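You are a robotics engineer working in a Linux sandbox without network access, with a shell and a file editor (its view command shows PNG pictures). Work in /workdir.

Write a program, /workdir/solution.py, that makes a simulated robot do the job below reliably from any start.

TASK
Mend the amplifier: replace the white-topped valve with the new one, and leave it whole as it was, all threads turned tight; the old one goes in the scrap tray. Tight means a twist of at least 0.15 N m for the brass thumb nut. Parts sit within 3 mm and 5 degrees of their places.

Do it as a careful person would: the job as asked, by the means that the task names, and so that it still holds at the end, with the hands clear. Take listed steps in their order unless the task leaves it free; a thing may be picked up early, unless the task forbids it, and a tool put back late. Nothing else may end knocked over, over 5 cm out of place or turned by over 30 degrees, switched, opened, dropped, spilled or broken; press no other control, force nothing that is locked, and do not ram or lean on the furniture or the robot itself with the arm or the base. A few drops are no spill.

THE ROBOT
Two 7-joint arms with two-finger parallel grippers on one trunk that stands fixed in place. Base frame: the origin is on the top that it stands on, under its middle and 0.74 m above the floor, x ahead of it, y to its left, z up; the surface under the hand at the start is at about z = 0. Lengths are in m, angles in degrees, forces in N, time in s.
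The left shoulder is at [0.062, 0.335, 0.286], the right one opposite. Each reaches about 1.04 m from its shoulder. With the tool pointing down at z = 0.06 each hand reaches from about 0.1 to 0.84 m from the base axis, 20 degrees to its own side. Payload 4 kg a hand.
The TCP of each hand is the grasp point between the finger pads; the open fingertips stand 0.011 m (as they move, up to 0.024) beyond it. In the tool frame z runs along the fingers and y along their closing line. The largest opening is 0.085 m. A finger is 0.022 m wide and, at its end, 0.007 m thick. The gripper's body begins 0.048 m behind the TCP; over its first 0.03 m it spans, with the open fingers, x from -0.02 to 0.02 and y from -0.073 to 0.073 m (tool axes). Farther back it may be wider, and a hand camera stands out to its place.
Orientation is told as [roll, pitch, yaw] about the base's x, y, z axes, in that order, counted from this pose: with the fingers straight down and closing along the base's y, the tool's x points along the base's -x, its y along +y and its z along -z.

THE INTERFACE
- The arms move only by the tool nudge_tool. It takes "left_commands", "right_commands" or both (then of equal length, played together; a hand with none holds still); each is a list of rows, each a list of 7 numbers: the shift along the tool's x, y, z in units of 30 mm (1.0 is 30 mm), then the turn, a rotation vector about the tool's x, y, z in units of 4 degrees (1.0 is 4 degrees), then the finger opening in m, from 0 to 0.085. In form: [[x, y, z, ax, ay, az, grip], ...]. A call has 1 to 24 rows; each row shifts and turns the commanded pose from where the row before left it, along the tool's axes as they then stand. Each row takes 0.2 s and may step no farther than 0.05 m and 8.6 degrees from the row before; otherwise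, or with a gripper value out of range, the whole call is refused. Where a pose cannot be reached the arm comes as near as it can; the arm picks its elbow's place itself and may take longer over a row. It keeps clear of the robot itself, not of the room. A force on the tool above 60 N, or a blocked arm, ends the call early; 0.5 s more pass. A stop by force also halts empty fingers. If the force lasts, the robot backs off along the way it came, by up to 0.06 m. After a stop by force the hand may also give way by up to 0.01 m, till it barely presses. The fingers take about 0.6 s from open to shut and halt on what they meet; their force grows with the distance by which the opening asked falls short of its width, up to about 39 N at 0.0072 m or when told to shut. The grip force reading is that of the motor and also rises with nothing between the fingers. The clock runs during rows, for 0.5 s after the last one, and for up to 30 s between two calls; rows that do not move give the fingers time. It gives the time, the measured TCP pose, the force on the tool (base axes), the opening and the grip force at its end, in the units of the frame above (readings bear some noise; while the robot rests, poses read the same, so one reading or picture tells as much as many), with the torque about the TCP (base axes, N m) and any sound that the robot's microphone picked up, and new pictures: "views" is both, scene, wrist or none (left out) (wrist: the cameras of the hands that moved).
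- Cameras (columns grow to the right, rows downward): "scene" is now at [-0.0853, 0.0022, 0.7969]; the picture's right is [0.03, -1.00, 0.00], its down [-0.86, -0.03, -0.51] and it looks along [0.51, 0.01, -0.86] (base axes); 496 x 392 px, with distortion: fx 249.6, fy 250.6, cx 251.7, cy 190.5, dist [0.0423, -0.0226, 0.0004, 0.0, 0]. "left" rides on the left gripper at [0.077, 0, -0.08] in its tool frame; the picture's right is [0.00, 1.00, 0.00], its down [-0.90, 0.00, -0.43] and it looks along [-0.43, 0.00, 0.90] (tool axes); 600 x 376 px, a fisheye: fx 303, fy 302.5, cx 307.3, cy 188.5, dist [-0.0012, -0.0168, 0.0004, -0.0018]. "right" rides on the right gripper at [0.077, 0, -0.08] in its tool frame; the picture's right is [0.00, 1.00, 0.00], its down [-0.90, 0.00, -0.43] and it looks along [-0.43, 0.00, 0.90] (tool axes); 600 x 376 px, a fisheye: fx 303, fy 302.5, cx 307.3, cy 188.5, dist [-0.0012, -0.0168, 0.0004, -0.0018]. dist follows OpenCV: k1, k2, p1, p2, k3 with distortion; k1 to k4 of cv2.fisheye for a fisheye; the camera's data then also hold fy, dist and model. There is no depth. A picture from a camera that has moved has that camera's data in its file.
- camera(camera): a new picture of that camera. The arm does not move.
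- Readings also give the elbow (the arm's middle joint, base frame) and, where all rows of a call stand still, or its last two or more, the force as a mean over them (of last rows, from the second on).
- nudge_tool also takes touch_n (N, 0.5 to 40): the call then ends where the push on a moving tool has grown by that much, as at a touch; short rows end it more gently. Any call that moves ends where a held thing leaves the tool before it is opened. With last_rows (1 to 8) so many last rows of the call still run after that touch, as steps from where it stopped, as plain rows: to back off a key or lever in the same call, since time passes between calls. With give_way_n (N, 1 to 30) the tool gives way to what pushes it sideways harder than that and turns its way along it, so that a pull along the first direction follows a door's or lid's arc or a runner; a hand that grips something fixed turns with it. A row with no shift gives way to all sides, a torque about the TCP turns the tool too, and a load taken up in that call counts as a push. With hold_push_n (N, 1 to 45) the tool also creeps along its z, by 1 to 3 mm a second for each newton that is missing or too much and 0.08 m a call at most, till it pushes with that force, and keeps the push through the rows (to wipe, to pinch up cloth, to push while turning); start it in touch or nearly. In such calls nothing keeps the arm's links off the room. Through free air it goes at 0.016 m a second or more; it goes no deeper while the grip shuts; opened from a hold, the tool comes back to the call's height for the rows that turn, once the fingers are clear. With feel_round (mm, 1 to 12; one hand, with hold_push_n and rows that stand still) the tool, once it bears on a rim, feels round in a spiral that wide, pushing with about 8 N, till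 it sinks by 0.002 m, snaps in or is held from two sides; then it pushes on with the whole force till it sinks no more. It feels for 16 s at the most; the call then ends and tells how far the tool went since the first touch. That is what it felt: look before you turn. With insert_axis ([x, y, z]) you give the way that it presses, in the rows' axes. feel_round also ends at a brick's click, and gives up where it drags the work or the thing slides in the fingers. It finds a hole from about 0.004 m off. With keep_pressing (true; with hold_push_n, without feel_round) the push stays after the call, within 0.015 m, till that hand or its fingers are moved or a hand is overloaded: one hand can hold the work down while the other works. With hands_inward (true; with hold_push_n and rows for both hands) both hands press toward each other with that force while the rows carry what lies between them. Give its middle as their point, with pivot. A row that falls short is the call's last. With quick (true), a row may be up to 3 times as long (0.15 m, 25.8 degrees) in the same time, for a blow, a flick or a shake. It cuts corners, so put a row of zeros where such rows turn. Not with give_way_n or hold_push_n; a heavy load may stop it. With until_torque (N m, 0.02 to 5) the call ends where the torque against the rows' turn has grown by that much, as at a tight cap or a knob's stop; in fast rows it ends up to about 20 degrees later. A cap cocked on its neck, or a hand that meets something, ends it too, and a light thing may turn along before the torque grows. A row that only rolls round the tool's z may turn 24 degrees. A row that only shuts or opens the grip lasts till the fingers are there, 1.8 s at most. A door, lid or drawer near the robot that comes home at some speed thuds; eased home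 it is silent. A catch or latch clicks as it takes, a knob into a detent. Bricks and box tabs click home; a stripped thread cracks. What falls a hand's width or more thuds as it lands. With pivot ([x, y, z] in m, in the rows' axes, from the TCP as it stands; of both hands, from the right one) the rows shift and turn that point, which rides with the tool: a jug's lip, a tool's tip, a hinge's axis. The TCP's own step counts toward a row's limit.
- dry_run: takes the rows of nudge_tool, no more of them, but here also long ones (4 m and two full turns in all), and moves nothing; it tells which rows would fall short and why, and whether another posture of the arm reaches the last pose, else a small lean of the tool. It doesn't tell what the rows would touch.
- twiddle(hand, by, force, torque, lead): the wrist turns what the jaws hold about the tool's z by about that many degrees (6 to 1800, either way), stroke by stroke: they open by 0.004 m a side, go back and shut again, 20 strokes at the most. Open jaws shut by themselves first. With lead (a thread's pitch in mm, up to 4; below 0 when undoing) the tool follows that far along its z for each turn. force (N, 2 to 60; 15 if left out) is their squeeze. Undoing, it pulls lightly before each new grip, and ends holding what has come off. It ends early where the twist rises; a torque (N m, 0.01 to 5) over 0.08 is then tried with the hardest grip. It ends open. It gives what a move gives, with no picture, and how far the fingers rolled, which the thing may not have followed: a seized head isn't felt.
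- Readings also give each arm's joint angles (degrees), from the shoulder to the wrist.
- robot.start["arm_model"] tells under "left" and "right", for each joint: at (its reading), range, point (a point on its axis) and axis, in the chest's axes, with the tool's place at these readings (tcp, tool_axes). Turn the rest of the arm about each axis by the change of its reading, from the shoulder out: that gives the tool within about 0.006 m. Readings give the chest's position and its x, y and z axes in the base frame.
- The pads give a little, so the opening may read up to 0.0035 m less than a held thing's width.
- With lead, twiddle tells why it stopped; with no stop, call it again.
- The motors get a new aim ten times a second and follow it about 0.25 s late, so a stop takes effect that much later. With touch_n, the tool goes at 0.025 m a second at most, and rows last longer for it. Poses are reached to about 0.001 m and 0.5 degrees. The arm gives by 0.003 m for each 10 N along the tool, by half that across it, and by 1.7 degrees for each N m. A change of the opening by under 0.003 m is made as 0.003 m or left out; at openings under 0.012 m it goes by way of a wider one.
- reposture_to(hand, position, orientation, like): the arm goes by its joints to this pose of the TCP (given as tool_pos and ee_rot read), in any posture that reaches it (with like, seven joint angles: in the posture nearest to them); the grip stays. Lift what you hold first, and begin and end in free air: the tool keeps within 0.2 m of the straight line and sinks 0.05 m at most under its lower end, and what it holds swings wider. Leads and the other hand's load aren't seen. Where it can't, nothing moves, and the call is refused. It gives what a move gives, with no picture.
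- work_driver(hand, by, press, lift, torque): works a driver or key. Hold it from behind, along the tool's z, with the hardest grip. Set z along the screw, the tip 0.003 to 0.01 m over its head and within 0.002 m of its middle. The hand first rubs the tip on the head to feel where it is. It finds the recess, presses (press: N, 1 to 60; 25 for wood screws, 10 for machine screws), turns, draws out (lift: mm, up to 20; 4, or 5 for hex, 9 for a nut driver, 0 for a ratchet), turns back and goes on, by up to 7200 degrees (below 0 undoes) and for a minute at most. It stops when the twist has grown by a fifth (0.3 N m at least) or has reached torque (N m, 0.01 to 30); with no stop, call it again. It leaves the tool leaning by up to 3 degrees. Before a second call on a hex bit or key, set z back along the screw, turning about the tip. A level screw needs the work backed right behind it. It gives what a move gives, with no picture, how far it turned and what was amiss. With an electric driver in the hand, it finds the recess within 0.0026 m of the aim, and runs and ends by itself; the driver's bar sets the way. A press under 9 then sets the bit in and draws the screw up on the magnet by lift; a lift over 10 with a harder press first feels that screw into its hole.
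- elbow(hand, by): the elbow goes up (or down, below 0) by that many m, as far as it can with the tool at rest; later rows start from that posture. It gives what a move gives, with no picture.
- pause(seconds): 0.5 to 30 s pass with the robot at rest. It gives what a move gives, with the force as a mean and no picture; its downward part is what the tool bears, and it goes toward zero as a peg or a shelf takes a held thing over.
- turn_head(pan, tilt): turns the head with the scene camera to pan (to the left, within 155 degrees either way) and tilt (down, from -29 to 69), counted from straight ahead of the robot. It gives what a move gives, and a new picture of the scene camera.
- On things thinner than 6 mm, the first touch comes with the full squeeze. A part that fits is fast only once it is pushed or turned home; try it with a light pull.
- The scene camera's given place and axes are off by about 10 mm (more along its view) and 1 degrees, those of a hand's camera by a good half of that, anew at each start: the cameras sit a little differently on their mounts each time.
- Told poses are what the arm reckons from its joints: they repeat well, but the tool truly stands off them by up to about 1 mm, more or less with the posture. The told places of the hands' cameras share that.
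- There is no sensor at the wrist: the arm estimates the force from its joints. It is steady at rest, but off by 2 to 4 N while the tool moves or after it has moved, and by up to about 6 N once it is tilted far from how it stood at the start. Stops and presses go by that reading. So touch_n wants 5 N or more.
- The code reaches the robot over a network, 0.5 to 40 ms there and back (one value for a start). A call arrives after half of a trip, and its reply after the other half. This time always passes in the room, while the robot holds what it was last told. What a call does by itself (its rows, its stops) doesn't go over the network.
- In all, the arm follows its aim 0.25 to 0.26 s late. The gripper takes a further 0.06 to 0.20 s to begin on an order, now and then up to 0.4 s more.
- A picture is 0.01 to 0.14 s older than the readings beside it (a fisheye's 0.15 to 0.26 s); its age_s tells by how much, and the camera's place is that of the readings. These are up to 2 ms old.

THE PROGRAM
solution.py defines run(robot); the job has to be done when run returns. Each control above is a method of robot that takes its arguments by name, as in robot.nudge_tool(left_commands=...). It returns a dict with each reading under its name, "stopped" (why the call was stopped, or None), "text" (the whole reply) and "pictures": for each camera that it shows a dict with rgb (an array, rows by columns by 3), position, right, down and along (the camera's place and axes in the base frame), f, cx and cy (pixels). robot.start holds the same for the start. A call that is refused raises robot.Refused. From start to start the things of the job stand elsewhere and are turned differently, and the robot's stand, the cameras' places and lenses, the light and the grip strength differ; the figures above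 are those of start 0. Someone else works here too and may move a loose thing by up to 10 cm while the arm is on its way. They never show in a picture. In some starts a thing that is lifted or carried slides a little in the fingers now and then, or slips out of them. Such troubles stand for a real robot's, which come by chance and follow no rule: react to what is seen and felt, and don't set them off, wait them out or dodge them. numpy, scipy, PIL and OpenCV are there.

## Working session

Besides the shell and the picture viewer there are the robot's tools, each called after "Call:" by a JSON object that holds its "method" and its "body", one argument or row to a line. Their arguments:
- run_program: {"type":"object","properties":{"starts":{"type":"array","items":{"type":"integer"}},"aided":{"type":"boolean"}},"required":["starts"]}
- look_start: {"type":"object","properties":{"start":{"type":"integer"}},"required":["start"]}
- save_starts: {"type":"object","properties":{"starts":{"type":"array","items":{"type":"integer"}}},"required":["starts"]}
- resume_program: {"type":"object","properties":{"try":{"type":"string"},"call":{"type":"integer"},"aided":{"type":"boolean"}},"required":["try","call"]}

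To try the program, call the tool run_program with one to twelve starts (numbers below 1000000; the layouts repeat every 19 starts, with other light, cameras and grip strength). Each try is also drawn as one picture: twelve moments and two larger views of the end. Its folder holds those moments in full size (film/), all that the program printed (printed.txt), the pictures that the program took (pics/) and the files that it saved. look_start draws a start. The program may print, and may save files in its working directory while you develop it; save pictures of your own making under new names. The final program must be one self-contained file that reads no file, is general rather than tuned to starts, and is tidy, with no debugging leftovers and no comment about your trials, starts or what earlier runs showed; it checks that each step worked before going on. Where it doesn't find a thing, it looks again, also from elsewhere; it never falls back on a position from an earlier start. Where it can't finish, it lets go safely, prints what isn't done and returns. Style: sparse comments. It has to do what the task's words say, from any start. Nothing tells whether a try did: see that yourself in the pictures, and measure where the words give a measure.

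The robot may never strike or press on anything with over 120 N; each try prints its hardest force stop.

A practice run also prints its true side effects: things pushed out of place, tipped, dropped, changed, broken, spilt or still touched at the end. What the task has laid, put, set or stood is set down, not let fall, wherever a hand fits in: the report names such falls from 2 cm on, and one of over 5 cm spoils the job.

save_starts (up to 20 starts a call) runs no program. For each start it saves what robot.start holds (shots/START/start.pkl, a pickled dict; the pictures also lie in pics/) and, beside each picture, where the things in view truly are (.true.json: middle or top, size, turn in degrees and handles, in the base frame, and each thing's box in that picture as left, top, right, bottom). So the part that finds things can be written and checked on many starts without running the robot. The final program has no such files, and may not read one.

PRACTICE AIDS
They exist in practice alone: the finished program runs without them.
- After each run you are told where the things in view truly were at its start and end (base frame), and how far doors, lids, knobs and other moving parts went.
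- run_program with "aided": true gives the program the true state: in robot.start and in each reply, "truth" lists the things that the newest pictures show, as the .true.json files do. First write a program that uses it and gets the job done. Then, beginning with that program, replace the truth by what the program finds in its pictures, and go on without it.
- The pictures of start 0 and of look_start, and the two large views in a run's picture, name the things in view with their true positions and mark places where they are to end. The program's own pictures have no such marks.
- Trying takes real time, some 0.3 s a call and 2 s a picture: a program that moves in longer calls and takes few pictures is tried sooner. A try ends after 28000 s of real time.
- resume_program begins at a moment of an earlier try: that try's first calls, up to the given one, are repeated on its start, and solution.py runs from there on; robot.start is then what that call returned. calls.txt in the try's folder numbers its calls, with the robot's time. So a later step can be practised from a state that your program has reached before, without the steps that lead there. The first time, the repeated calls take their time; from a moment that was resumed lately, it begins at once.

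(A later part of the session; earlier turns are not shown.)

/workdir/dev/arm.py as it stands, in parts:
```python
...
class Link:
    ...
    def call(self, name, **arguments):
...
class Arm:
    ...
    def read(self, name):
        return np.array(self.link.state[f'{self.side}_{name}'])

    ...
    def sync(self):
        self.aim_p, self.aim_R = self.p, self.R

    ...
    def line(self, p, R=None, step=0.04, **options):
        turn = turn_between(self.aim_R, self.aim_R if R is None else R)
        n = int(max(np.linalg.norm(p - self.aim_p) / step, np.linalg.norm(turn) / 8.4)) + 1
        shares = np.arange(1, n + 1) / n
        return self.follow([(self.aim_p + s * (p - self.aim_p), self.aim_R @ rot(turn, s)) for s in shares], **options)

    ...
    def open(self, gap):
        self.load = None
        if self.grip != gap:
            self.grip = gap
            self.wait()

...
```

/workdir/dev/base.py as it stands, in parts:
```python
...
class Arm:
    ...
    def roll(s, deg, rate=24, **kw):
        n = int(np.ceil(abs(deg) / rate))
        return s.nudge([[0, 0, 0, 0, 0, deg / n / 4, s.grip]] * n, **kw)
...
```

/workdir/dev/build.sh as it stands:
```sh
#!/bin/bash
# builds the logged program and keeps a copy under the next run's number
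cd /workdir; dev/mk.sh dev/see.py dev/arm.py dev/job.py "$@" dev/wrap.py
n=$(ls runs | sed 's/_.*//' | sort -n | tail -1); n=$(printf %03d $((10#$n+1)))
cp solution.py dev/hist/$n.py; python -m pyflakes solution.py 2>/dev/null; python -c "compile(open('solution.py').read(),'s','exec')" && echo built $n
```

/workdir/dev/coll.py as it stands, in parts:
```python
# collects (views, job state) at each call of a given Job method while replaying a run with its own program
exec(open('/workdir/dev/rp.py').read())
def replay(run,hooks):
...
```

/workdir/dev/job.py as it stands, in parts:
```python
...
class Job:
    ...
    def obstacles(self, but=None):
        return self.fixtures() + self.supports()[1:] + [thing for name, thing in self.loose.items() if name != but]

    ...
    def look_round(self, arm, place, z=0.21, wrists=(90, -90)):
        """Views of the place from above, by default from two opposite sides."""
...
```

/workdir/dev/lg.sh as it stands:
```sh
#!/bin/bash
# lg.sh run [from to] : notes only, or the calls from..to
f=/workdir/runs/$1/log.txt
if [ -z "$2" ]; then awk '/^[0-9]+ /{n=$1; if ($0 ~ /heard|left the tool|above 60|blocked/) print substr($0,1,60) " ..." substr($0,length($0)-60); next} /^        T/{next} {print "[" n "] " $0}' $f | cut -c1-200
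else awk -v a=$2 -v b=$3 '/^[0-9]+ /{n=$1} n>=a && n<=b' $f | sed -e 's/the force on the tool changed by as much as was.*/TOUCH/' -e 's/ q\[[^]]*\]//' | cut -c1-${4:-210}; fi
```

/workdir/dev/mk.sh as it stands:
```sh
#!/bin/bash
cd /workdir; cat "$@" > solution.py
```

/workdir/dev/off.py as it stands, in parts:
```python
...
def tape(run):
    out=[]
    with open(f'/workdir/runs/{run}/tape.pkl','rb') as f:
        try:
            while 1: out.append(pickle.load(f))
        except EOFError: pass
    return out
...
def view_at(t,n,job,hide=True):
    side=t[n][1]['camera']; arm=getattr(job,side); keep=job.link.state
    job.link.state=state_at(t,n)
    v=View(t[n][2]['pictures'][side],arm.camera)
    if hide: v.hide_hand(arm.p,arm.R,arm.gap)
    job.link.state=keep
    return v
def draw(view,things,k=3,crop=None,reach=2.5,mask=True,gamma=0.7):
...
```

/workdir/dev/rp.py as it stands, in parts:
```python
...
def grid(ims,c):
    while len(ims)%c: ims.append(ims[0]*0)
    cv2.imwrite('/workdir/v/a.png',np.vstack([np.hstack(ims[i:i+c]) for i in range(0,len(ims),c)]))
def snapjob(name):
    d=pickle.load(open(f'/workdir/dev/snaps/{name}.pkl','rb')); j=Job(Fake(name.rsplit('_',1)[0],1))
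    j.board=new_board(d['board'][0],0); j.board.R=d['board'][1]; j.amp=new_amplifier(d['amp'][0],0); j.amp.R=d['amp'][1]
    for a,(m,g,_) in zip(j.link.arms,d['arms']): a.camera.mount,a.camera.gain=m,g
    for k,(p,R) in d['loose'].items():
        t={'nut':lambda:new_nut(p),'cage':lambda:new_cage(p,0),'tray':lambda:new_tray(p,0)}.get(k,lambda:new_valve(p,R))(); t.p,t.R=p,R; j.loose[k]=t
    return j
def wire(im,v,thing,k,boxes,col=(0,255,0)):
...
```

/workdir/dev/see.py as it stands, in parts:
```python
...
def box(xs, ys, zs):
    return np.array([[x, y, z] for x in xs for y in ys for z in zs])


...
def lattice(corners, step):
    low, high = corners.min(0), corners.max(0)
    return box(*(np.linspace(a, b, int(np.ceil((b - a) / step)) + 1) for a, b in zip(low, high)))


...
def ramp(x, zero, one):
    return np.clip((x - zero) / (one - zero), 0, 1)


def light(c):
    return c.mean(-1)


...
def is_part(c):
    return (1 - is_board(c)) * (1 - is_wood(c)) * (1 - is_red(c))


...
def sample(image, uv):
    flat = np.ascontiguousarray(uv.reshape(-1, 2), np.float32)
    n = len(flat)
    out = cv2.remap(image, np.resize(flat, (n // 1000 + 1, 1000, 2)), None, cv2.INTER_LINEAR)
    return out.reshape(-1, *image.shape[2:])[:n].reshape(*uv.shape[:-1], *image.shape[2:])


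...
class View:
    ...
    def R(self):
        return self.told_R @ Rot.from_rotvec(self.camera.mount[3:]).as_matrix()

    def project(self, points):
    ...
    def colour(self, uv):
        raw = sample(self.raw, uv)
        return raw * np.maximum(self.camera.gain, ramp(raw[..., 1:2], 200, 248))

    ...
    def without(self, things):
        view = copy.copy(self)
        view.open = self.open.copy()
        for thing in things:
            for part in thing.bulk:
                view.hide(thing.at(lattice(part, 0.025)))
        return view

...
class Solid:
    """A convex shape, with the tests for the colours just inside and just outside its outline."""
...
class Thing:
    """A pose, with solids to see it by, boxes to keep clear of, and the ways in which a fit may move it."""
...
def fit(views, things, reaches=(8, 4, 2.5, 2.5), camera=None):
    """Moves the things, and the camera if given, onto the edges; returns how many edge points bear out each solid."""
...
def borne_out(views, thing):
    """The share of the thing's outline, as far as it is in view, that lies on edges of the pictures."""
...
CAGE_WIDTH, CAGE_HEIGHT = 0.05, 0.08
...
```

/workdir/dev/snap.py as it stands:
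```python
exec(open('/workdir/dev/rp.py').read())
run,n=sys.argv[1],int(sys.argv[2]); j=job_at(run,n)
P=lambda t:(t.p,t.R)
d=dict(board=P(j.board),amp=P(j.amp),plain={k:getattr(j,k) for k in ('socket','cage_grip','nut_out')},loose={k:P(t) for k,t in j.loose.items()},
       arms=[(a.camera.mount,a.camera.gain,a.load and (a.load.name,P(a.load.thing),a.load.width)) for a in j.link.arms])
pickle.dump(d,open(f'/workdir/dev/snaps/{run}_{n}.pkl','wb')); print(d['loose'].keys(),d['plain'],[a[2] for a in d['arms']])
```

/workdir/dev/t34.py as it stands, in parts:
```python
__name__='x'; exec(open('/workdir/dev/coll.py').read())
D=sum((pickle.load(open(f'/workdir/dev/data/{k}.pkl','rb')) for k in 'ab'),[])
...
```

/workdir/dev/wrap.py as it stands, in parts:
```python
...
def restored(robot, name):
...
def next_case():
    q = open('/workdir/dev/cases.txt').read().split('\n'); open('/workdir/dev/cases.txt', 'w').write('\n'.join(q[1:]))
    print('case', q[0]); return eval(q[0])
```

```bash
cd /workdir; dev/lg.sh 052_start110 122 137 170; dev/lg.sh 052_start110 301 318 170; cat runs/052_start110/calls.txt | sed -n 125,135p
```

```text
122  sight_amplifier.look_round.look.picture L 
best [0.2986 0.04   0.0325 0.2216] [0.29 0.29 0.29 0.29 0.29 0.29]
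amp [0.2701 0.0399 0.    ] 0.20988476870980347 [0.21 0.38]
cage gaps 0.09175225265249543
cage [0.2702 0.04   0.0667] -0.018695343816410134 0.31666666666666665
123 262.9 take_cage.reach_for.open.wait L1  [269.6,39.0,209.1] [0.1,0.2,-144.6] F[0.7,0.2,2.1] g67.6 
124 266.9 take_cage.reach_for.cross.travel L17  [270.0,38.9,209.7] [-0.2,-0.2,90.3] F[0.4,-0.1,0.9] g67.6 
125 267.6 take_cage.reach_for.cross.travel L1  [269.6,38.7,196.2] [-0.2,-0.3,90.4] F[-1.1,0.3,0.9] g67.6 
126 268.4 reach_for.cross.travel.arrive L1  [269.8,40.2,196.2] [-0.1,0.2,90.5] F[-0.5,1.5,0.8] g67.6 
127 270.9 remove_cage.take_cage.reach_for.feel L10 {'touch_n': 7} [270.4,40.2,146.2] [-0.1,0.1,90.4] F[0.3,1.2,1.7] g67.6 
128 272.5 take_cage.take.shut.wait L1  [270.5,40.1,146.3] [-0.1,0.2,90.4] F[0.0,2.5,4.0] g50.0 
129 274.0 remove_cage.take_cage.back_off.move L5  [269.5,39.6,166.9] [-0.1,0.2,90.4] F[0.4,-0.1,-1.1] g50.0 
        T black valve cage [270,39,126] -90.0 0
130 276.2 remove_cage.take_cage.back_off.move L8  [270.6,40.2,256.6] [-0.2,0.2,90.4] F[0.0,-0.4,-0.9] g50.0 
        T black valve cage [271,40,215] -90.0 0
131 278.0 set_down.touch_down.cross.travel L6  [376.6,239.9,254.9] [-0.1,-0.1,90.3] F[-0.3,0.2,0.2] g50.0 
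        T black valve cage [377,240,214] -90.0 0
132 279.2 set_down.touch_down.cross.travel L3  [376.5,239.5,136.0] [-0.1,-0.1,90.3] F[0.4,0.1,-0.2] g50.0 
        T black valve cage [377,240,95] -90.0 0
133 281.3 put_aside.set_down.touch_down.feel L8 {'touch_n': 7} [376.3,239.1,96.0] [-0.1,-0.1,90.3] F[1.8,0.0,-0.6] g50.0 
        T black valve cage [376,239,55] -90.0 0
134 283.4 put_aside.set_down.touch_down.feel L15 {'touch_n': 7} [376.8,239.4,90.5] [-0.1,0.2,90.3] F[0.5,-0.2,1.1] g50.0 stopped in row 8 (left hand): TOUCH
        T black valve cage [377,239,49] -90.0 0
        T valve [299,-219,24] 166.0 94
135 284.8 put_aside.set_down.touch_down.feel L11 {'touch_n': 7} [376.7,239.5,90.5] [-0.1,0.2,90.3] F[0.5,-0.5,2.1] g50.0 stopped in row 4 (left hand): TOUCH
136 285.9 put_aside.set_down.open.wait L1  [376.7,239.4,90.5] [-0.1,0.2,90.3] F[0.9,-0.4,1.1] g68.5 
137 287.4 put_aside.set_down.back_off.move L5  [376.0,240.1,150.4] [-0.2,0.2,90.3] F[0.2,0.0,0.3] g68.5 
301  search.look_round.look.picture L 
best [0.3765 0.2395 0.049  0.014 ] [0.61 0.6  0.49 0.42 0.13 0.11 0.1  0.09 0.07]
found cage [0.3765 0.2395 0.049 ] 0.014005061351568274 0.0 [0.3767 0.2395 0.049  0.0963]
302 563.3 pick_up.reach_for.open.wait L1  [376.8,240.0,210.0] [-0.1,0.1,-106.8] F[1.4,1.2,1.3] g68.0 
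303 568.0 pick_up.reach_for.cross.travel L21  [376.9,240.1,210.2] [0.2,-0.2,90.4] F[-0.6,1.6,0.6] g68.0 
304 569.0 pick_up.reach_for.cross.travel L2  [376.5,240.2,130.4] [0.4,-0.2,90.6] F[0.4,1.8,2.0] g68.0 
305 569.7 reach_for.cross.travel.arrive L1  [376.3,240.1,130.7] [-0.2,-0.1,90.0] F[-0.3,0.3,0.1] g68.0 
306 571.8 take_cage.pick_up.reach_for.feel L8 {'touch_n': 7} [377.1,239.3,90.8] [-0.1,-0.1,90.0] F[0.5,0.2,0.4] g68.0 
307 572.8 take_cage.pick_up.look.picture R {'seconds': 0.5} [213.1,-272.9,775.3] [53.5,-14.2,-59.9] F[0.7,1.7,4.4] g44.0 
308  take_cage.pick_up.look.picture L 
close [-0.0005  0.0006  0.    ] -0.8336594285787403 0.38636363636363635
309 574.3 pick_up.take.shut.wait L1  [377.4,239.3,90.9] [-0.2,-0.1,90.1] F[0.4,0.4,0.9] g50.0 
        T black valve cage [378,239,49] -90.0 0
310 575.6 refit_cage.take_cage.back_off.move L4  [377.0,240.2,110.6] [-0.2,-0.1,90.1] F[0.3,0.5,-1.0] g50.0 
        T black valve cage [377,240,69] -90.0 0
311 577.7 refit_cage.take_cage.back_off.move L8  [375.9,239.6,201.2] [-0.2,-0.1,90.1] F[1.7,0.2,-1.2] g50.0 
        T black valve cage [376,239,160] -90.0 0
312 578.9 refit_cage.cross.rise.move L3  [375.5,239.7,255.0] [-0.2,-0.1,90.1] F[0.2,0.6,-1.3] g50.0 
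        T black valve cage [376,240,213] -90.0 0
313 580.7 refit_cage.cross.travel L6  [268.6,40.3,256.1] [-0.3,0.2,89.7] F[0.9,1.5,0.0] g50.0 
        T black valve cage [269,40,214] -90.0 0
314 581.6 refit_cage.cross.travel.arrive L1  [270.8,40.7,256.6] [0.2,0.1,90.6] F[0.2,0.7,-0.2] g50.0 
        T black valve cage [271,40,215] -89.0 0
315 582.6 refit_cage.look.picture R {'seconds': 0.5} [213.3,-272.8,775.2] [53.5,-14.2,-59.9] F[0.7,1.8,4.5] g44.0 
316  refit_cage.look.picture L 
amp still 0.5157894736842106
317 586.8 refit_cage.feel L18 {'touch_n': 7} [271.2,40.6,171.5] [0.2,0.1,90.6] F[0.1,0.7,1.2] g50.0 
        T black valve cage [271,40,130] -89.0 0
318 587.5 refit_cage.arrive L1  [269.7,39.6,172.5] [-0.4,-0.3,90.1] F[-0.4,1.4,-0.1] g50.0 
        T black valve cage [270,40,131] -90.0 0
125 267.6 s nudge_tool
126 268.4 s nudge_tool
127 270.9 s nudge_tool
128 272.5 s nudge_tool
129 274.0 s nudge_tool
130 276.2 s nudge_tool
131 278.0 s nudge_tool
132 279.2 s nudge_tool
133 281.3 s nudge_tool
134 283.4 s nudge_tool
135 284.8 s nudge_tool
```

```bash
cd /workdir; python dev/snap.py 052_start110 130; cat > dev/e19.py <<'E'

def experiment(robot):
    back, k, lead = next_case()
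    job = restored(robot, '052_start110_130'); arm = job.left; arm.load = None; arm.grip = 0.0
    a, b = arm.aim_p, np.array([0.3766, 0.2399, 0.255])
    if back:
        arm.line(b); a, b = b, a
    arm.line(a + (b - a) * lead / 6)
    d = arm.aim_R.T @ (b - a) / 6 / 0.03
    job.link.call('nudge_tool', left_commands=[[*d, 0, 0, 0, 0.0 if i < k else 0.06] for i in range(min(k + 2, 6))]); arm.sync(); arm.grip = 0.044
    arm.line(np.r_[arm.aim_p[:2], 0.3])
    r = job.link.call('pause', seconds=3); r2 = job.link.call('camera', camera='left'); r = job.link.call('camera', camera='scene')
    t = [t for t in r['truth'] + r2['truth'] if 'cage' in t['name']]
    print('cage', (np.array(t[0]['centre']) - job.amp.p).round(3), t[0]['yaw'], t[0]['tilt'])
    job.look_round(arm, np.array(t[0]['centre']), 0.27, (135, 45, -45, -135))
E
dev/build.sh dev/e19.py; printf '0,0,0\n0,1,0\n0,2,0\n0,3,0\n0,4,0\n0,5,0\n1,1,0\n1,2,0\n1,3,0\n1,4,0\n1,5,0\n' > dev/cases.txt
```

```text
dict_keys(['tray', 'new valve', 'nut']) {'socket': None, 'cage_grip': array([[-0., -1.,  0.],
       [-1.,  0.,  0.],
       [ 0.,  0., -1.]]), 'nut_out': 6.0} [('cage', (array([-0.0001, -0.    ,  0.0813]), array([[ 0.0033, -1.    ,  0.0035],
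       [-1.    , -0.0033, -0.    ],
       [ 0.    , -0.0035, -1.    ]])), 0.05), None]
built 053
```

Call:
{"method": "resume_program", "body": {
  "try": "052_start110",
  "call": 130,
  "aided": true
}}

```text
start 110: the program ran to its end; ended at 299 s after 18 calls; force stops 0; side effects: none; picture: runs/053_start110/film.png
truly, at the start (base frame, m): black valve cage middle [0.271, 0.04, 0.105], turned -90.0 degrees; valve middle [0.271, 0.074, 0.097], turned -90.0 degrees; valve middle [0.305, -0.219, 0.025], turned 87.0 degrees; brass thumb nut middle [0.271, 0.04, 0.152], turned -90.0 degrees; white-topped valve middle [0.271, 0.006, 0.097], turned -90.0 degrees; scrap tray top [0.235, 0.245, 0.013], turned -90.0 degrees; amplifier leaflet middle [0.553, 0.092, 0.133], turned -91.0 degrees; valve amplifier middle [0.299, 0.04, 0.084], turned -90.0 degrees; scrap tray middle [0.235, 0.245, 0.021], turned -90.0 degrees; blue parts board middle [0.295, 0.04, 0.013], turned -90.0 degrees
truly, at the end (base frame, m): black valve cage middle [0.269, 0.09, 0.114], turned -75.0 degrees; valve middle [0.271, 0.074, 0.097], turned -90.0 degrees; valve middle [0.299, -0.218, 0.024], turned 166.0 degrees; brass thumb nut middle [0.361, -0.135, 0.016], turned -10.0 degrees; white-topped valve middle [0.271, 0.006, 0.098], turned -92.0 degrees; scrap tray top [0.235, 0.245, 0.013], turned -90.0 degrees; valve amplifier middle [0.299, 0.04, 0.084], turned -90.0 degrees; blue parts board middle [0.295, 0.04, 0.013], turned -90.0 degrees; scrap tray middle [0.235, 0.245, 0.021], turned -90.0 degrees; amplifier leaflet middle [0.553, 0.092, 0.133], turned -91.0 degrees
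case 0,0,0
cage [-0.001  0.05   0.114] -75.0 10
```

Call:
{"method": "resume_program", "body": {
  "try": "052_start110",
  "call": 130,
  "aided": true
}}

```text
start 110: the program ran to its end; ended at 299 s after 18 calls; force stops 0; side effects: none; picture: runs/054_start110/film.png
truly, at the start (base frame, m): black valve cage middle [0.271, 0.04, 0.105], turned -90.0 degrees; valve middle [0.271, 0.074, 0.097], turned -90.0 degrees; valve middle [0.305, -0.219, 0.025], turned 87.0 degrees; brass thumb nut middle [0.271, 0.04, 0.152], turned -90.0 degrees; white-topped valve middle [0.271, 0.006, 0.097], turned -90.0 degrees; scrap tray top [0.235, 0.245, 0.013], turned -90.0 degrees; amplifier leaflet middle [0.553, 0.092, 0.133], turned -91.0 degrees; valve amplifier middle [0.299, 0.04, 0.084], turned -90.0 degrees; scrap tray middle [0.235, 0.245, 0.021], turned -90.0 degrees; blue parts board middle [0.295, 0.04, 0.013], turned -90.0 degrees
truly, at the end (base frame, m): black valve cage middle [0.248, 0.193, 0.071], turned -9.0 degrees; valve middle [0.271, 0.074, 0.097], turned -90.0 degrees; valve middle [0.299, -0.218, 0.024], turned 166.0 degrees; brass thumb nut middle [0.361, -0.135, 0.016], turned -10.0 degrees; white-topped valve middle [0.271, 0.006, 0.097], turned -90.0 degrees; scrap tray top [0.234, 0.245, 0.013], turned -89.0 degrees; valve amplifier middle [0.299, 0.04, 0.084], turned -90.0 degrees; scrap tray middle [0.234, 0.245, 0.021], turned -89.0 degrees; blue parts board middle [0.295, 0.04, 0.013], turned -90.0 degrees; amplifier leaflet middle [0.553, 0.092, 0.133], turned -91.0 degrees
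case 0,1,0
cage [-0.022  0.153  0.071] -9.0 123
```

Call:
{"method": "resume_program", "body": {
  "try": "052_start110",
  "call": 130,
  "aided": true
}}

```text
start 110: the program ran to its end; ended at 299 s after 18 calls; force stops 0; side effects: none; picture: runs/055_start110/film.png
truly, at the start (base frame, m): black valve cage middle [0.271, 0.04, 0.105], turned -90.0 degrees; valve middle [0.271, 0.074, 0.097], turned -90.0 degrees; valve middle [0.305, -0.219, 0.025], turned 87.0 degrees; brass thumb nut middle [0.271, 0.04, 0.152], turned -90.0 degrees; white-topped valve middle [0.271, 0.006, 0.097], turned -90.0 degrees; scrap tray top [0.235, 0.245, 0.013], turned -90.0 degrees; amplifier leaflet middle [0.553, 0.092, 0.133], turned -91.0 degrees; valve amplifier middle [0.299, 0.04, 0.084], turned -90.0 degrees; scrap tray middle [0.235, 0.245, 0.021], turned -90.0 degrees; blue parts board middle [0.295, 0.04, 0.013], turned -90.0 degrees
truly, at the end (base frame, m): black valve cage middle [0.27, 0.187, 0.092], turned -57.0 degrees; valve middle [0.271, 0.074, 0.097], turned -90.0 degrees; valve middle [0.299, -0.218, 0.024], turned 166.0 degrees; brass thumb nut middle [0.361, -0.135, 0.016], turned -10.0 degrees; white-topped valve middle [0.271, 0.006, 0.097], turned -90.0 degrees; scrap tray top [0.235, 0.245, 0.013], turned -90.0 degrees; valve amplifier middle [0.299, 0.04, 0.084], turned -90.0 degrees; scrap tray middle [0.235, 0.245, 0.021], turned -90.0 degrees; blue parts board middle [0.295, 0.04, 0.013], turned -90.0 degrees; amplifier leaflet middle [0.553, 0.092, 0.133], turned -91.0 degrees
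case 0,2,0
cage [-0.     0.147  0.092] -57.0 90
```

Call:
{"method": "resume_program", "body": {
  "try": "052_start110",
  "call": 130,
  "aided": true
}}

```text
start 110: the program ran to its end; ended at 300 s after 18 calls; force stops 0; side effects: none; picture: runs/056_start110/film.png
truly, at the start (base frame, m): black valve cage middle [0.271, 0.04, 0.105], turned -90.0 degrees; valve middle [0.271, 0.074, 0.097], turned -90.0 degrees; valve middle [0.305, -0.219, 0.025], turned 87.0 degrees; brass thumb nut middle [0.271, 0.04, 0.152], turned -90.0 degrees; white-topped valve middle [0.271, 0.006, 0.097], turned -90.0 degrees; scrap tray top [0.235, 0.245, 0.013], turned -90.0 degrees; amplifier leaflet middle [0.553, 0.092, 0.133], turned -91.0 degrees; valve amplifier middle [0.299, 0.04, 0.084], turned -90.0 degrees; scrap tray middle [0.235, 0.245, 0.021], turned -90.0 degrees; blue parts board middle [0.295, 0.04, 0.013], turned -90.0 degrees
truly, at the end (base frame, m): black valve cage middle [0.35, 0.363, 0.045], turned 84.0 degrees; valve middle [0.271, 0.074, 0.097], turned -90.0 degrees; valve middle [0.299, -0.218, 0.024], turned 166.0 degrees; brass thumb nut middle [0.361, -0.135, 0.016], turned -10.0 degrees; white-topped valve middle [0.271, 0.006, 0.097], turned -90.0 degrees; scrap tray top [0.235, 0.245, 0.013], turned -90.0 degrees; scrap tray middle [0.235, 0.245, 0.021], turned -90.0 degrees; amplifier leaflet middle [0.553, 0.092, 0.133], turned -91.0 degrees; valve amplifier middle [0.299, 0.04, 0.084], turned -90.0 degrees; blue parts board middle [0.295, 0.04, 0.013], turned -90.0 degrees
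case 0,3,0
cage [0.08  0.323 0.045] 84.0 175
```

Call:
{"method": "resume_program", "body": {
  "try": "052_start110",
  "call": 130,
  "aided": true
}}

```text
start 110: the program ran to its end; ended at 300 s after 18 calls; force stops 0; side effects: none; picture: runs/057_start110/film.png
truly, at the start (base frame, m): black valve cage middle [0.271, 0.04, 0.105], turned -90.0 degrees; valve middle [0.271, 0.074, 0.097], turned -90.0 degrees; valve middle [0.305, -0.219, 0.025], turned 87.0 degrees; brass thumb nut middle [0.271, 0.04, 0.152], turned -90.0 degrees; white-topped valve middle [0.271, 0.006, 0.097], turned -90.0 degrees; scrap tray top [0.235, 0.245, 0.013], turned -90.0 degrees; amplifier leaflet middle [0.553, 0.092, 0.133], turned -91.0 degrees; valve amplifier middle [0.299, 0.04, 0.084], turned -90.0 degrees; scrap tray middle [0.235, 0.245, 0.021], turned -90.0 degrees; blue parts board middle [0.295, 0.04, 0.013], turned -90.0 degrees
truly, at the end (base frame, m): black valve cage middle [0.369, 0.376, 0.045], turned 80.0 degrees; valve middle [0.271, 0.074, 0.097], turned -90.0 degrees; valve middle [0.299, -0.218, 0.024], turned 166.0 degrees; brass thumb nut middle [0.361, -0.135, 0.016], turned -10.0 degrees; white-topped valve middle [0.271, 0.006, 0.097], turned -90.0 degrees; scrap tray top [0.235, 0.245, 0.013], turned -90.0 degrees; scrap tray middle [0.235, 0.245, 0.021], turned -90.0 degrees; amplifier leaflet middle [0.553, 0.092, 0.133], turned -91.0 degrees; valve amplifier middle [0.299, 0.04, 0.084], turned -90.0 degrees; blue parts board middle [0.295, 0.04, 0.013], turned -90.0 degrees
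case 0,4,0
cage [0.099 0.336 0.045] 80.0 176
```

Call:
{"method": "resume_program", "body": {
  "try": "052_start110",
  "call": 130,
  "aided": true
}}

```text
start 110: the program ran to its end; ended at 300 s after 18 calls; force stops 0; side effects: none; picture: runs/058_start110/film.png
truly, at the start (base frame, m): black valve cage middle [0.271, 0.04, 0.105], turned -90.0 degrees; valve middle [0.271, 0.074, 0.097], turned -90.0 degrees; valve middle [0.305, -0.219, 0.025], turned 87.0 degrees; brass thumb nut middle [0.271, 0.04, 0.152], turned -90.0 degrees; white-topped valve middle [0.271, 0.006, 0.097], turned -90.0 degrees; scrap tray top [0.235, 0.245, 0.013], turned -90.0 degrees; amplifier leaflet middle [0.553, 0.092, 0.133], turned -91.0 degrees; valve amplifier middle [0.299, 0.04, 0.084], turned -90.0 degrees; scrap tray middle [0.235, 0.245, 0.021], turned -90.0 degrees; blue parts board middle [0.295, 0.04, 0.013], turned -90.0 degrees
truly, at the end (base frame, m): black valve cage middle [0.378, 0.241, 0.049], turned -88.0 degrees; valve middle [0.271, 0.074, 0.097], turned -90.0 degrees; valve middle [0.299, -0.218, 0.024], turned 166.0 degrees; brass thumb nut middle [0.361, -0.135, 0.016], turned -10.0 degrees; white-topped valve middle [0.271, 0.006, 0.097], turned -90.0 degrees; scrap tray top [0.235, 0.245, 0.013], turned -90.0 degrees; amplifier leaflet middle [0.553, 0.092, 0.133], turned -91.0 degrees; scrap tray middle [0.235, 0.245, 0.021], turned -90.0 degrees; valve amplifier middle [0.299, 0.04, 0.084], turned -90.0 degrees; blue parts board middle [0.295, 0.04, 0.013], turned -90.0 degrees
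case 0,5,0
cage [0.108 0.201 0.049] -88.0 0
```

Call:
{"method": "resume_program", "body": {
  "try": "052_start110",
  "call": 130,
  "aided": true
}}

```text
start 110: the program ran to its end; ended at 301 s after 19 calls; force stops 0; side effects: none; picture: runs/059_start110/film.png
truly, at the start (base frame, m): black valve cage middle [0.271, 0.04, 0.105], turned -90.0 degrees; valve middle [0.271, 0.074, 0.097], turned -90.0 degrees; valve middle [0.305, -0.219, 0.025], turned 87.0 degrees; brass thumb nut middle [0.271, 0.04, 0.152], turned -90.0 degrees; white-topped valve middle [0.271, 0.006, 0.097], turned -90.0 degrees; scrap tray top [0.235, 0.245, 0.013], turned -90.0 degrees; amplifier leaflet middle [0.553, 0.092, 0.133], turned -91.0 degrees; valve amplifier middle [0.299, 0.04, 0.084], turned -90.0 degrees; scrap tray middle [0.235, 0.245, 0.021], turned -90.0 degrees; blue parts board middle [0.295, 0.04, 0.013], turned -90.0 degrees
truly, at the end (base frame, m): black valve cage middle [0.291, 0.213, 0.054], turned -180.0 degrees; valve middle [0.271, 0.074, 0.097], turned -90.0 degrees; valve middle [0.299, -0.218, 0.024], turned 166.0 degrees; brass thumb nut middle [0.361, -0.135, 0.016], turned -10.0 degrees; white-topped valve middle [0.271, 0.006, 0.097], turned -90.0 degrees; scrap tray top [0.235, 0.245, 0.013], turned -90.0 degrees; scrap tray middle [0.235, 0.245, 0.021], turned -90.0 degrees; valve amplifier middle [0.299, 0.04, 0.084], turned -90.0 degrees; blue parts board middle [0.295, 0.04, 0.013], turned -90.0 degrees; amplifier leaflet middle [0.553, 0.092, 0.133], turned -91.0 degrees
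case 1,1,0
cage [0.021 0.173 0.054] -180.0 90
```

Call:
{"method": "resume_program", "body": {
  "try": "052_start110",
  "call": 130,
  "aided": true
}}

```text
start 110: the program ran to its end; ended at 302 s after 19 calls; force stops 0; side effects: none; picture: runs/060_start110/film.png
truly, at the start (base frame, m): black valve cage middle [0.271, 0.04, 0.105], turned -90.0 degrees; valve middle [0.271, 0.074, 0.097], turned -90.0 degrees; valve middle [0.305, -0.219, 0.025], turned 87.0 degrees; brass thumb nut middle [0.271, 0.04, 0.152], turned -90.0 degrees; white-topped valve middle [0.271, 0.006, 0.097], turned -90.0 degrees; scrap tray top [0.235, 0.245, 0.013], turned -90.0 degrees; amplifier leaflet middle [0.553, 0.092, 0.133], turned -91.0 degrees; valve amplifier middle [0.299, 0.04, 0.084], turned -90.0 degrees; scrap tray middle [0.235, 0.245, 0.021], turned -90.0 degrees; blue parts board middle [0.295, 0.04, 0.013], turned -90.0 degrees
truly, at the end (base frame, m): black valve cage middle [0.079, 0.225, 0.059], turned 140.0 degrees; valve middle [0.271, 0.074, 0.097], turned -90.0 degrees; valve middle [0.299, -0.218, 0.024], turned 166.0 degrees; brass thumb nut middle [0.361, -0.135, 0.016], turned -10.0 degrees; white-topped valve middle [0.271, 0.006, 0.097], turned -90.0 degrees; scrap tray top [0.235, 0.245, 0.013], turned -90.0 degrees; valve amplifier middle [0.299, 0.04, 0.084], turned -90.0 degrees; blue parts board middle [0.295, 0.04, 0.013], turned -90.0 degrees; scrap tray middle [0.235, 0.245, 0.021], turned -90.0 degrees
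case 1,2,0
cage [-0.191  0.185  0.059] 140.0 90
```

Call:
{"method": "resume_program", "body": {
  "try": "052_start110",
  "call": 130,
  "aided": true
}}

```text
start 110: the program ran to its end; ended at 307 s after 20 calls; force stops 0; side effects: none; picture: runs/061_start110/film.png
truly, at the start (base frame, m): black valve cage middle [0.271, 0.04, 0.105], turned -90.0 degrees; valve middle [0.271, 0.074, 0.097], turned -90.0 degrees; valve middle [0.305, -0.219, 0.025], turned 87.0 degrees; brass thumb nut middle [0.271, 0.04, 0.152], turned -90.0 degrees; white-topped valve middle [0.271, 0.006, 0.097], turned -90.0 degrees; scrap tray top [0.235, 0.245, 0.013], turned -90.0 degrees; amplifier leaflet middle [0.553, 0.092, 0.133], turned -91.0 degrees; valve amplifier middle [0.299, 0.04, 0.084], turned -90.0 degrees; scrap tray middle [0.235, 0.245, 0.021], turned -90.0 degrees; blue parts board middle [0.295, 0.04, 0.013], turned -90.0 degrees
truly, at the end (base frame, m): black valve cage middle [0.233, 0.248, 0.058], turned -90.0 degrees; valve middle [0.271, 0.074, 0.097], turned -90.0 degrees; valve middle [0.299, -0.218, 0.024], turned 166.0 degrees; brass thumb nut middle [0.361, -0.135, 0.016], turned -10.0 degrees; white-topped valve middle [0.271, 0.006, 0.097], turned -90.0 degrees; scrap tray top [0.233, 0.247, 0.013], turned -90.0 degrees; scrap tray middle [0.233, 0.247, 0.021], turned -90.0 degrees; valve amplifier middle [0.299, 0.04, 0.084], turned -90.0 degrees; blue parts board middle [0.295, 0.04, 0.013], turned -90.0 degrees; amplifier leaflet middle [0.553, 0.092, 0.133], turned -91.0 degrees
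case 1,3,0
cage [-0.037  0.208  0.058] -90.0 106
```

Call:
{"method": "resume_program", "body": {
  "try": "052_start110",
  "call": 130,
  "aided": true
}}

```text
start 110: the program ran to its end; ended at 308 s after 20 calls; force stops 0; side effects: none; picture: runs/062_start110/film.png
truly, at the start (base frame, m): black valve cage middle [0.271, 0.04, 0.105], turned -90.0 degrees; valve middle [0.271, 0.074, 0.097], turned -90.0 degrees; valve middle [0.305, -0.219, 0.025], turned 87.0 degrees; brass thumb nut middle [0.271, 0.04, 0.152], turned -90.0 degrees; white-topped valve middle [0.271, 0.006, 0.097], turned -90.0 degrees; scrap tray top [0.235, 0.245, 0.013], turned -90.0 degrees; amplifier leaflet middle [0.553, 0.092, 0.133], turned -91.0 degrees; valve amplifier middle [0.299, 0.04, 0.084], turned -90.0 degrees; scrap tray middle [0.235, 0.245, 0.021], turned -90.0 degrees; blue parts board middle [0.295, 0.04, 0.013], turned -90.0 degrees
truly, at the end (base frame, m): black valve cage middle [0.271, 0.092, 0.132], turned -70.0 degrees; valve middle [0.271, 0.074, 0.097], turned -90.0 degrees; valve middle [0.299, -0.218, 0.024], turned 166.0 degrees; brass thumb nut middle [0.361, -0.135, 0.016], turned -10.0 degrees; white-topped valve middle [0.271, 0.006, 0.097], turned -90.0 degrees; scrap tray top [0.235, 0.245, 0.013], turned -90.0 degrees; valve amplifier middle [0.299, 0.04, 0.084], turned -90.0 degrees; blue parts board middle [0.295, 0.04, 0.013], turned -90.0 degrees; scrap tray middle [0.235, 0.245, 0.021], turned -90.0 degrees; amplifier leaflet middle [0.553, 0.092, 0.133], turned -91.0 degrees
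case 1,4,0
cage [0.001 0.052 0.132] -70.0 32
```

```bash
cd /workdir; cat > dev/t35.py <<'E'
exec(open('/workdir/dev/rp.py').read())
ims=[]
for r in sys.argv[1:]:
    run=f'{int(r):03d}_start110'; j=snapjob('052_start110_130'); t=tape(run); j.link.state=t[0]
    pics=[i for i,x in enumerate(t) if i and x[0]=='camera'][-4:]
    tr=[x for n in pics for x in t[n][2]['truth'] if 'cage' in x['name']][0]
    for n in pics[1::2]:
        im=draw(view_at(t,n,j,False),[],k=2,crop=(tr['centre'],100),gamma=0.8); cv2.putText(im,run[:3],(5,20),0,0.7,(0,255,255),2); ims.append(im)
grid(ims,4)
E
python dev/t35.py 53 54 55 56 59 60 61 62
```

```text
(no output)
```

View /workdir/v/a.png

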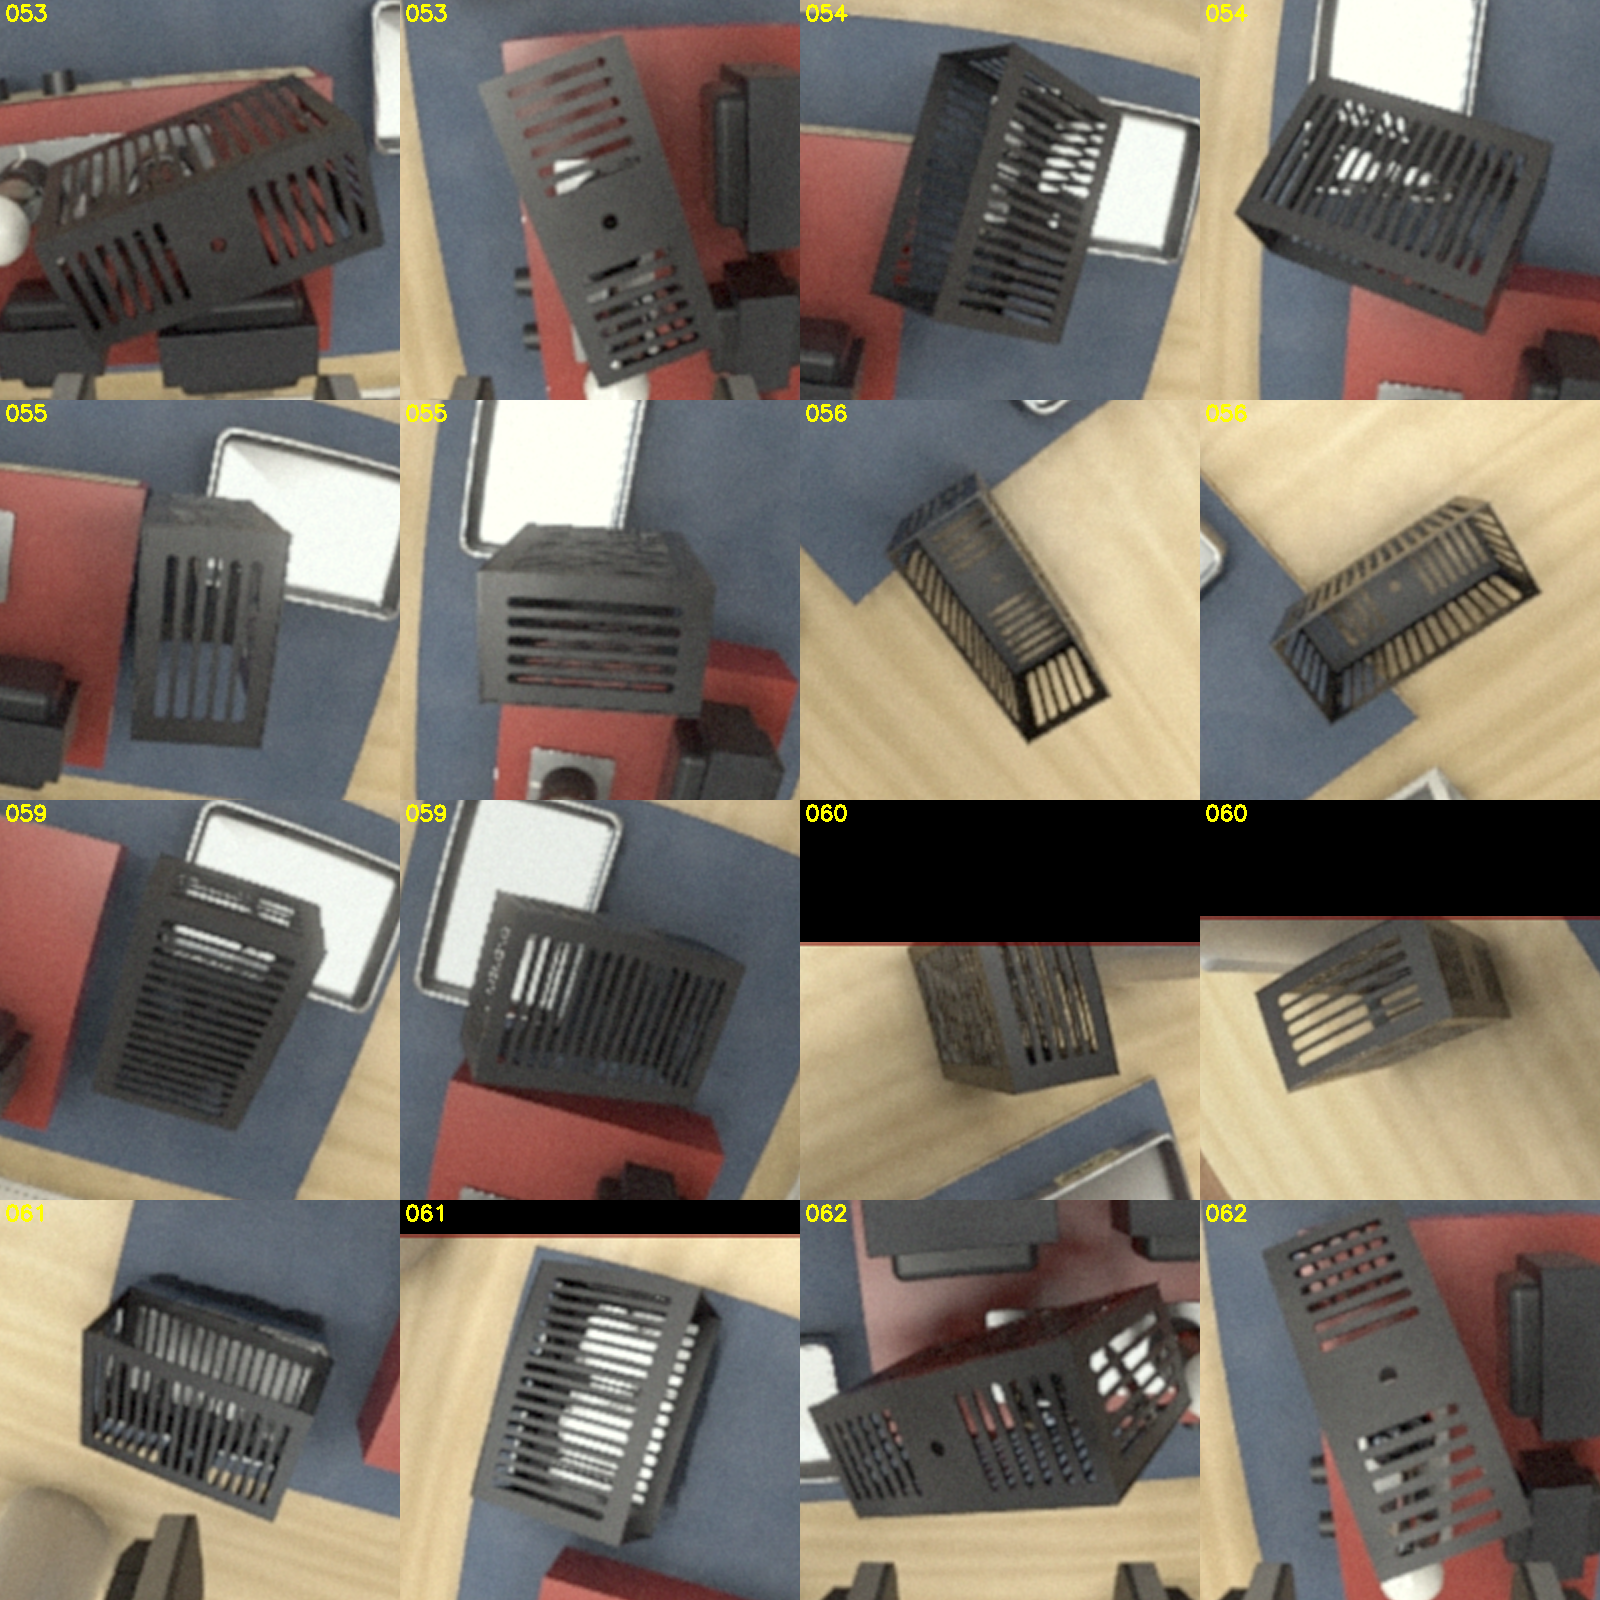

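```bash
cd /workdir; cat > dev/x2.py <<'E'
def is_grey(c):
    return is_part(c) * ramp(light(c), 150, 125)

CAGE = Solid(box((-0.025, 0.025), (-0.059, 0.059), (0, CAGE_HEIGHT)), is_grey, lambda c: 1 - is_grey(c), 0.003, 10)
CAGE_EDGES = np.vstack([np.roll(box((-1, 1), (-1, 1), (-0.9, -0.3, 0.3, 0.9)), k, 1) for k in range(3)])

def tumbled_cage(middle, R):
    return Thing([CAGE], middle - CAGE_HEIGHT / 2 * R[:, 2], R, range(6), [CAGE.vertices])

def cage_guesses(views, near, others):
    """Boxes that fill the grey patches which the other things do not account for, climbed to from random poses."""
    def merit(places, turns, blur):
        total = 0
        for view, grey in zip(views, greys):
            grey = cv2.GaussianBlur(grey, (0, 0), blur)
            inner, outer = (sample(grey, view.project(places[:, None] + CAGE_EDGES * (half + d) @ turns.swapaxes(1, 2)))
                            for d in (-0.0005 - 0.001 * blur, 0.002 + 0.001 * blur))
            facing = (CAGE_EDGES * ((view.t - places)[:, None] @ turns) > half) & (np.abs(CAGE_EDGES) == 1)
            total += inner.mean(1) - np.average(outer, 1, (facing.sum(2) == 1) + 1e-9)
        return total

    half, random, greys = np.ptp(CAGE.vertices, axis=0) / 2, np.random.default_rng(0), []
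    for view in views:
        grey = is_grey(view.colour(np.indices(view.open.shape[::-1]).T))
        greys.append((view.open * (grey * view.without(others).open + grey - 1)).astype(np.float32))
    places = np.r_[near[:2], 0] + lattice(box((-0.22, 0.22), (-0.22, 0.22), (0.025, 0.16)), 0.01)
    filled = sum(sample(cv2.GaussianBlur(grey, (0, 0), 16), view.project(places)) for view, grey in zip(views, greys))
    places = places[random.choice(np.argsort(-filled)[:400], 6000)]
    turns = Rot.from_quat(random.normal(size=(6000, 4))).as_matrix()
    for keep, blur in ((200, 6), (100, 4), (40, 2.5), (12, 1.5)):
        best = np.argsort(-merit(places, turns, blur))[:keep]
        places, turns = places[best], turns[best]
        for _ in range(6):
            steps = random.normal(size=(12, keep, 6)) * np.linspace(0, blur, 12)[:, None, None]
            places = (places + 0.001 * steps[..., :3]).reshape(-1, 3)
            turns = Rot.from_rotvec(0.025 * steps[..., 3:].reshape(-1, 3)).as_matrix() @ np.tile(turns, (12, 1, 1))
            m = merit(places, turns, blur)
            best = m.reshape(12, keep).argmax(0) * keep + np.arange(keep)
            places, turns = places[best], turns[best]
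    note('merit', np.sort(m[best])[::-1] / len(views))
    return [tumbled_cage(*pose) for pose in zip(places, turns)]
E
cat > dev/t36.py <<'E'
__name__='x'; exec(open('/workdir/dev/coll.py').read()); exec(open('/workdir/dev/x2.py').read())
import time
note=print
ims=[]
for r in sys.argv[1:]:
    run=f'{int(r):03d}_start110'; j=snapjob('052_start110_130'); t=tape(run); j.link.state=t[0]; j.loose['cage']=None
    pics=[i for i,x in enumerate(t) if i and x[0]=='camera'][-4:]
    tr=[x for n in pics for x in t[n][2]['truth'] if 'cage' in x['name']][0]
    views=[view_at(t,n,j) for n in pics]; t0=time.time()
    G=cage_guesses(views,np.array(tr['centre']),j.obstacles('cage')); t1=time.time()
    for g in G: fit(views,[g],(5,3,2.5))
    G.sort(key=lambda g:-borne_out(views,g)); c=G[0]
    print(run,tr['centre'],tr['yaw'],tr['tilt'],'|',(c.middle-tr['centre'])*1000,np.degrees(np.arccos(abs(c.R[2,2]))).round(1),[round(borne_out(views,g),2) for g in G],round(t1-t0,1),round(time.time()-t1,1))
    for v in views[1::2]:
        im=draw(v,[c],k=2,crop=(tr['centre'],90),gamma=0.8); wire(im*0,v,c,2,[]); cv2.putText(im,run[:3],(5,20),0,0.7,(0,255,255),2); ims.append(im)
grid(ims,5)
E
python dev/t36.py 53 54 55 56 57 58 59 60 61 62
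```

```text
merit [0.7491 0.7069 0.7049 0.7034 0.6812 0.6746 0.6647 0.6239 0.6184 0.6111 0.594  0.5938]
053_start110 [0.269, 0.09, 0.114] -75.0 10 | [-0.791   0.3396  1.002 ] 9.7 [np.float64(0.67), np.float64(0.67), np.float64(0.66), np.float64(0.6), np.float64(0.59), np.float64(0.59), np.float64(0.59), np.float64(0.59), np.float64(0.54), np.float64(0.43), np.float64(0.29), np.float64(0.28)] 1.3 0.3
merit [1.2273 1.2258 1.2235 1.2231 1.2191 1.2189 1.216  1.214  1.213  1.2128 1.2097 1.2081]
054_start110 [0.248, 0.193, 0.071] -9.0 123 | [-0.8514  0.4811  0.615 ] 56.8 [np.float64(0.8), np.float64(0.8), np.float64(0.8), np.float64(0.79), np.float64(0.79), np.float64(0.79), np.float64(0.79), np.float64(0.79), np.float64(0.78), np.float64(0.78), np.float64(0.78), np.float64(0.78)] 1.4 0.4
merit [1.1464 1.1445 1.1435 1.1435 1.1423 1.1418 1.1399 1.1364 1.1357 1.1348 1.1336 1.1288]
055_start110 [0.27, 0.187, 0.092] -57.0 90 | [-0.9316 -0.8252  0.4409] 90.0 [np.float64(0.66), np.float64(0.66), np.float64(0.66), np.float64(0.65), np.float64(0.65), np.float64(0.65), np.float64(0.65), np.float64(0.65), np.float64(0.65), np.float64(0.65), np.float64(0.65), np.float64(0.64)] 1.4 0.4
merit [1.2567 1.2565 1.2556 1.2553 1.2528 1.2502 1.2499 1.244  1.2412 1.2343 1.2314 1.2164]
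056_start110 [0.35, 0.363, 0.045] 84.0 175 | [-0.3054  0.5483 -2.3521] 3.8 [np.float64(0.52), np.float64(0.52), np.float64(0.52), np.float64(0.52), np.float64(0.51), np.float64(0.51), np.float64(0.51), np.float64(0.51), np.float64(0.51), np.float64(0.49), np.float64(0.47), np.float64(0.47)] 1.2 0.4
merit [1.3476 1.3338 1.3296 1.327  1.3263 1.3207 1.3201 1.3122 1.3071 1.3055 1.2968 1.2775]
057_start110 [0.369, 0.376, 0.045] 80.0 176 | [-0.1249 -0.351  -2.5198] 3.6 [np.float64(0.6), np.float64(0.59), np.float64(0.59), np.float64(0.59), np.float64(0.59), np.float64(0.58), np.float64(0.58), np.float64(0.58), np.float64(0.58), np.float64(0.58), np.float64(0.58), np.float64(0.57)] 1.3 0.4
merit [1.5256 1.5223 1.5177 1.5166 1.5161 1.5157 1.5147 1.5137 1.51   1.4864 1.4837 1.4545]
058_start110 [0.378, 0.241, 0.049] -88.0 0 | [-0.7487  0.3292  1.2276] 0.4 [np.float64(0.63), np.float64(0.63), np.float64(0.63), np.float64(0.63), np.float64(0.63), np.float64(0.63), np.float64(0.63), np.float64(0.63), np.float64(0.63), np.float64(0.63), np.float64(0.63), np.float64(0.63)] 1.3 0.4
merit [1.3938 1.3907 1.3656 1.3507 1.3468 1.3375 1.3366 1.332  1.3232 1.2647 1.2575 1.2241]
059_start110 [0.291, 0.213, 0.054] -180.0 90 | [-0.105  -0.229   0.6661] 89.9 [np.float64(0.7), np.float64(0.7), np.float64(0.7), np.float64(0.7), np.float64(0.7), np.float64(0.69), np.float64(0.69), np.float64(0.69), np.float64(0.69), np.float64(0.69), np.float64(0.69), np.float64(0.69)] 1.3 0.4
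merit [0.998  0.9946 0.9934 0.9908 0.9887 0.9874 0.9864 0.98   0.9798 0.9752 0.9735 0.969 ]
060_start110 [0.079, 0.225, 0.059] 140.0 90 | [-1.1971  0.4976  0.0175] 89.9 [np.float64(0.68), np.float64(0.68), np.float64(0.68), np.float64(0.68), np.float64(0.68), np.float64(0.68), np.float64(0.68), np.float64(0.68), np.float64(0.68), np.float64(0.68), np.float64(0.68), np.float64(0.67)] 1.3 0.4
merit [1.0823 1.0814 1.0775 1.0736 1.068  1.0667 1.0571 1.0464 1.0369 1.0351 1.0317 1.0267]
061_start110 [0.233, 0.248, 0.058] -90.0 106 | [-1.6319 -0.3404  0.3305] 74.6 [np.float64(0.74), np.float64(0.74), np.float64(0.74), np.float64(0.74), np.float64(0.74), np.float64(0.73), np.float64(0.72), np.float64(0.72), np.float64(0.72), np.float64(0.71), np.float64(0.71), np.float64(0.71)] 1.4 0.4
merit [0.768  0.7563 0.7303 0.7257 0.7246 0.7239 0.7197 0.7165 0.7132 0.7071 0.7064 0.6798]
062_start110 [0.271, 0.092, 0.132] -70.0 32 | [-0.3131  0.0467  1.2839] 31.8 [np.float64(0.66), np.float64(0.66), np.float64(0.66), np.float64(0.66), np.float64(0.65), np.float64(0.45), np.float64(0.42), np.float64(0.42), np.float64(0.41), np.float64(0.41), np.float64(0.4), np.float64(0.39)] 1.3 0.4
```

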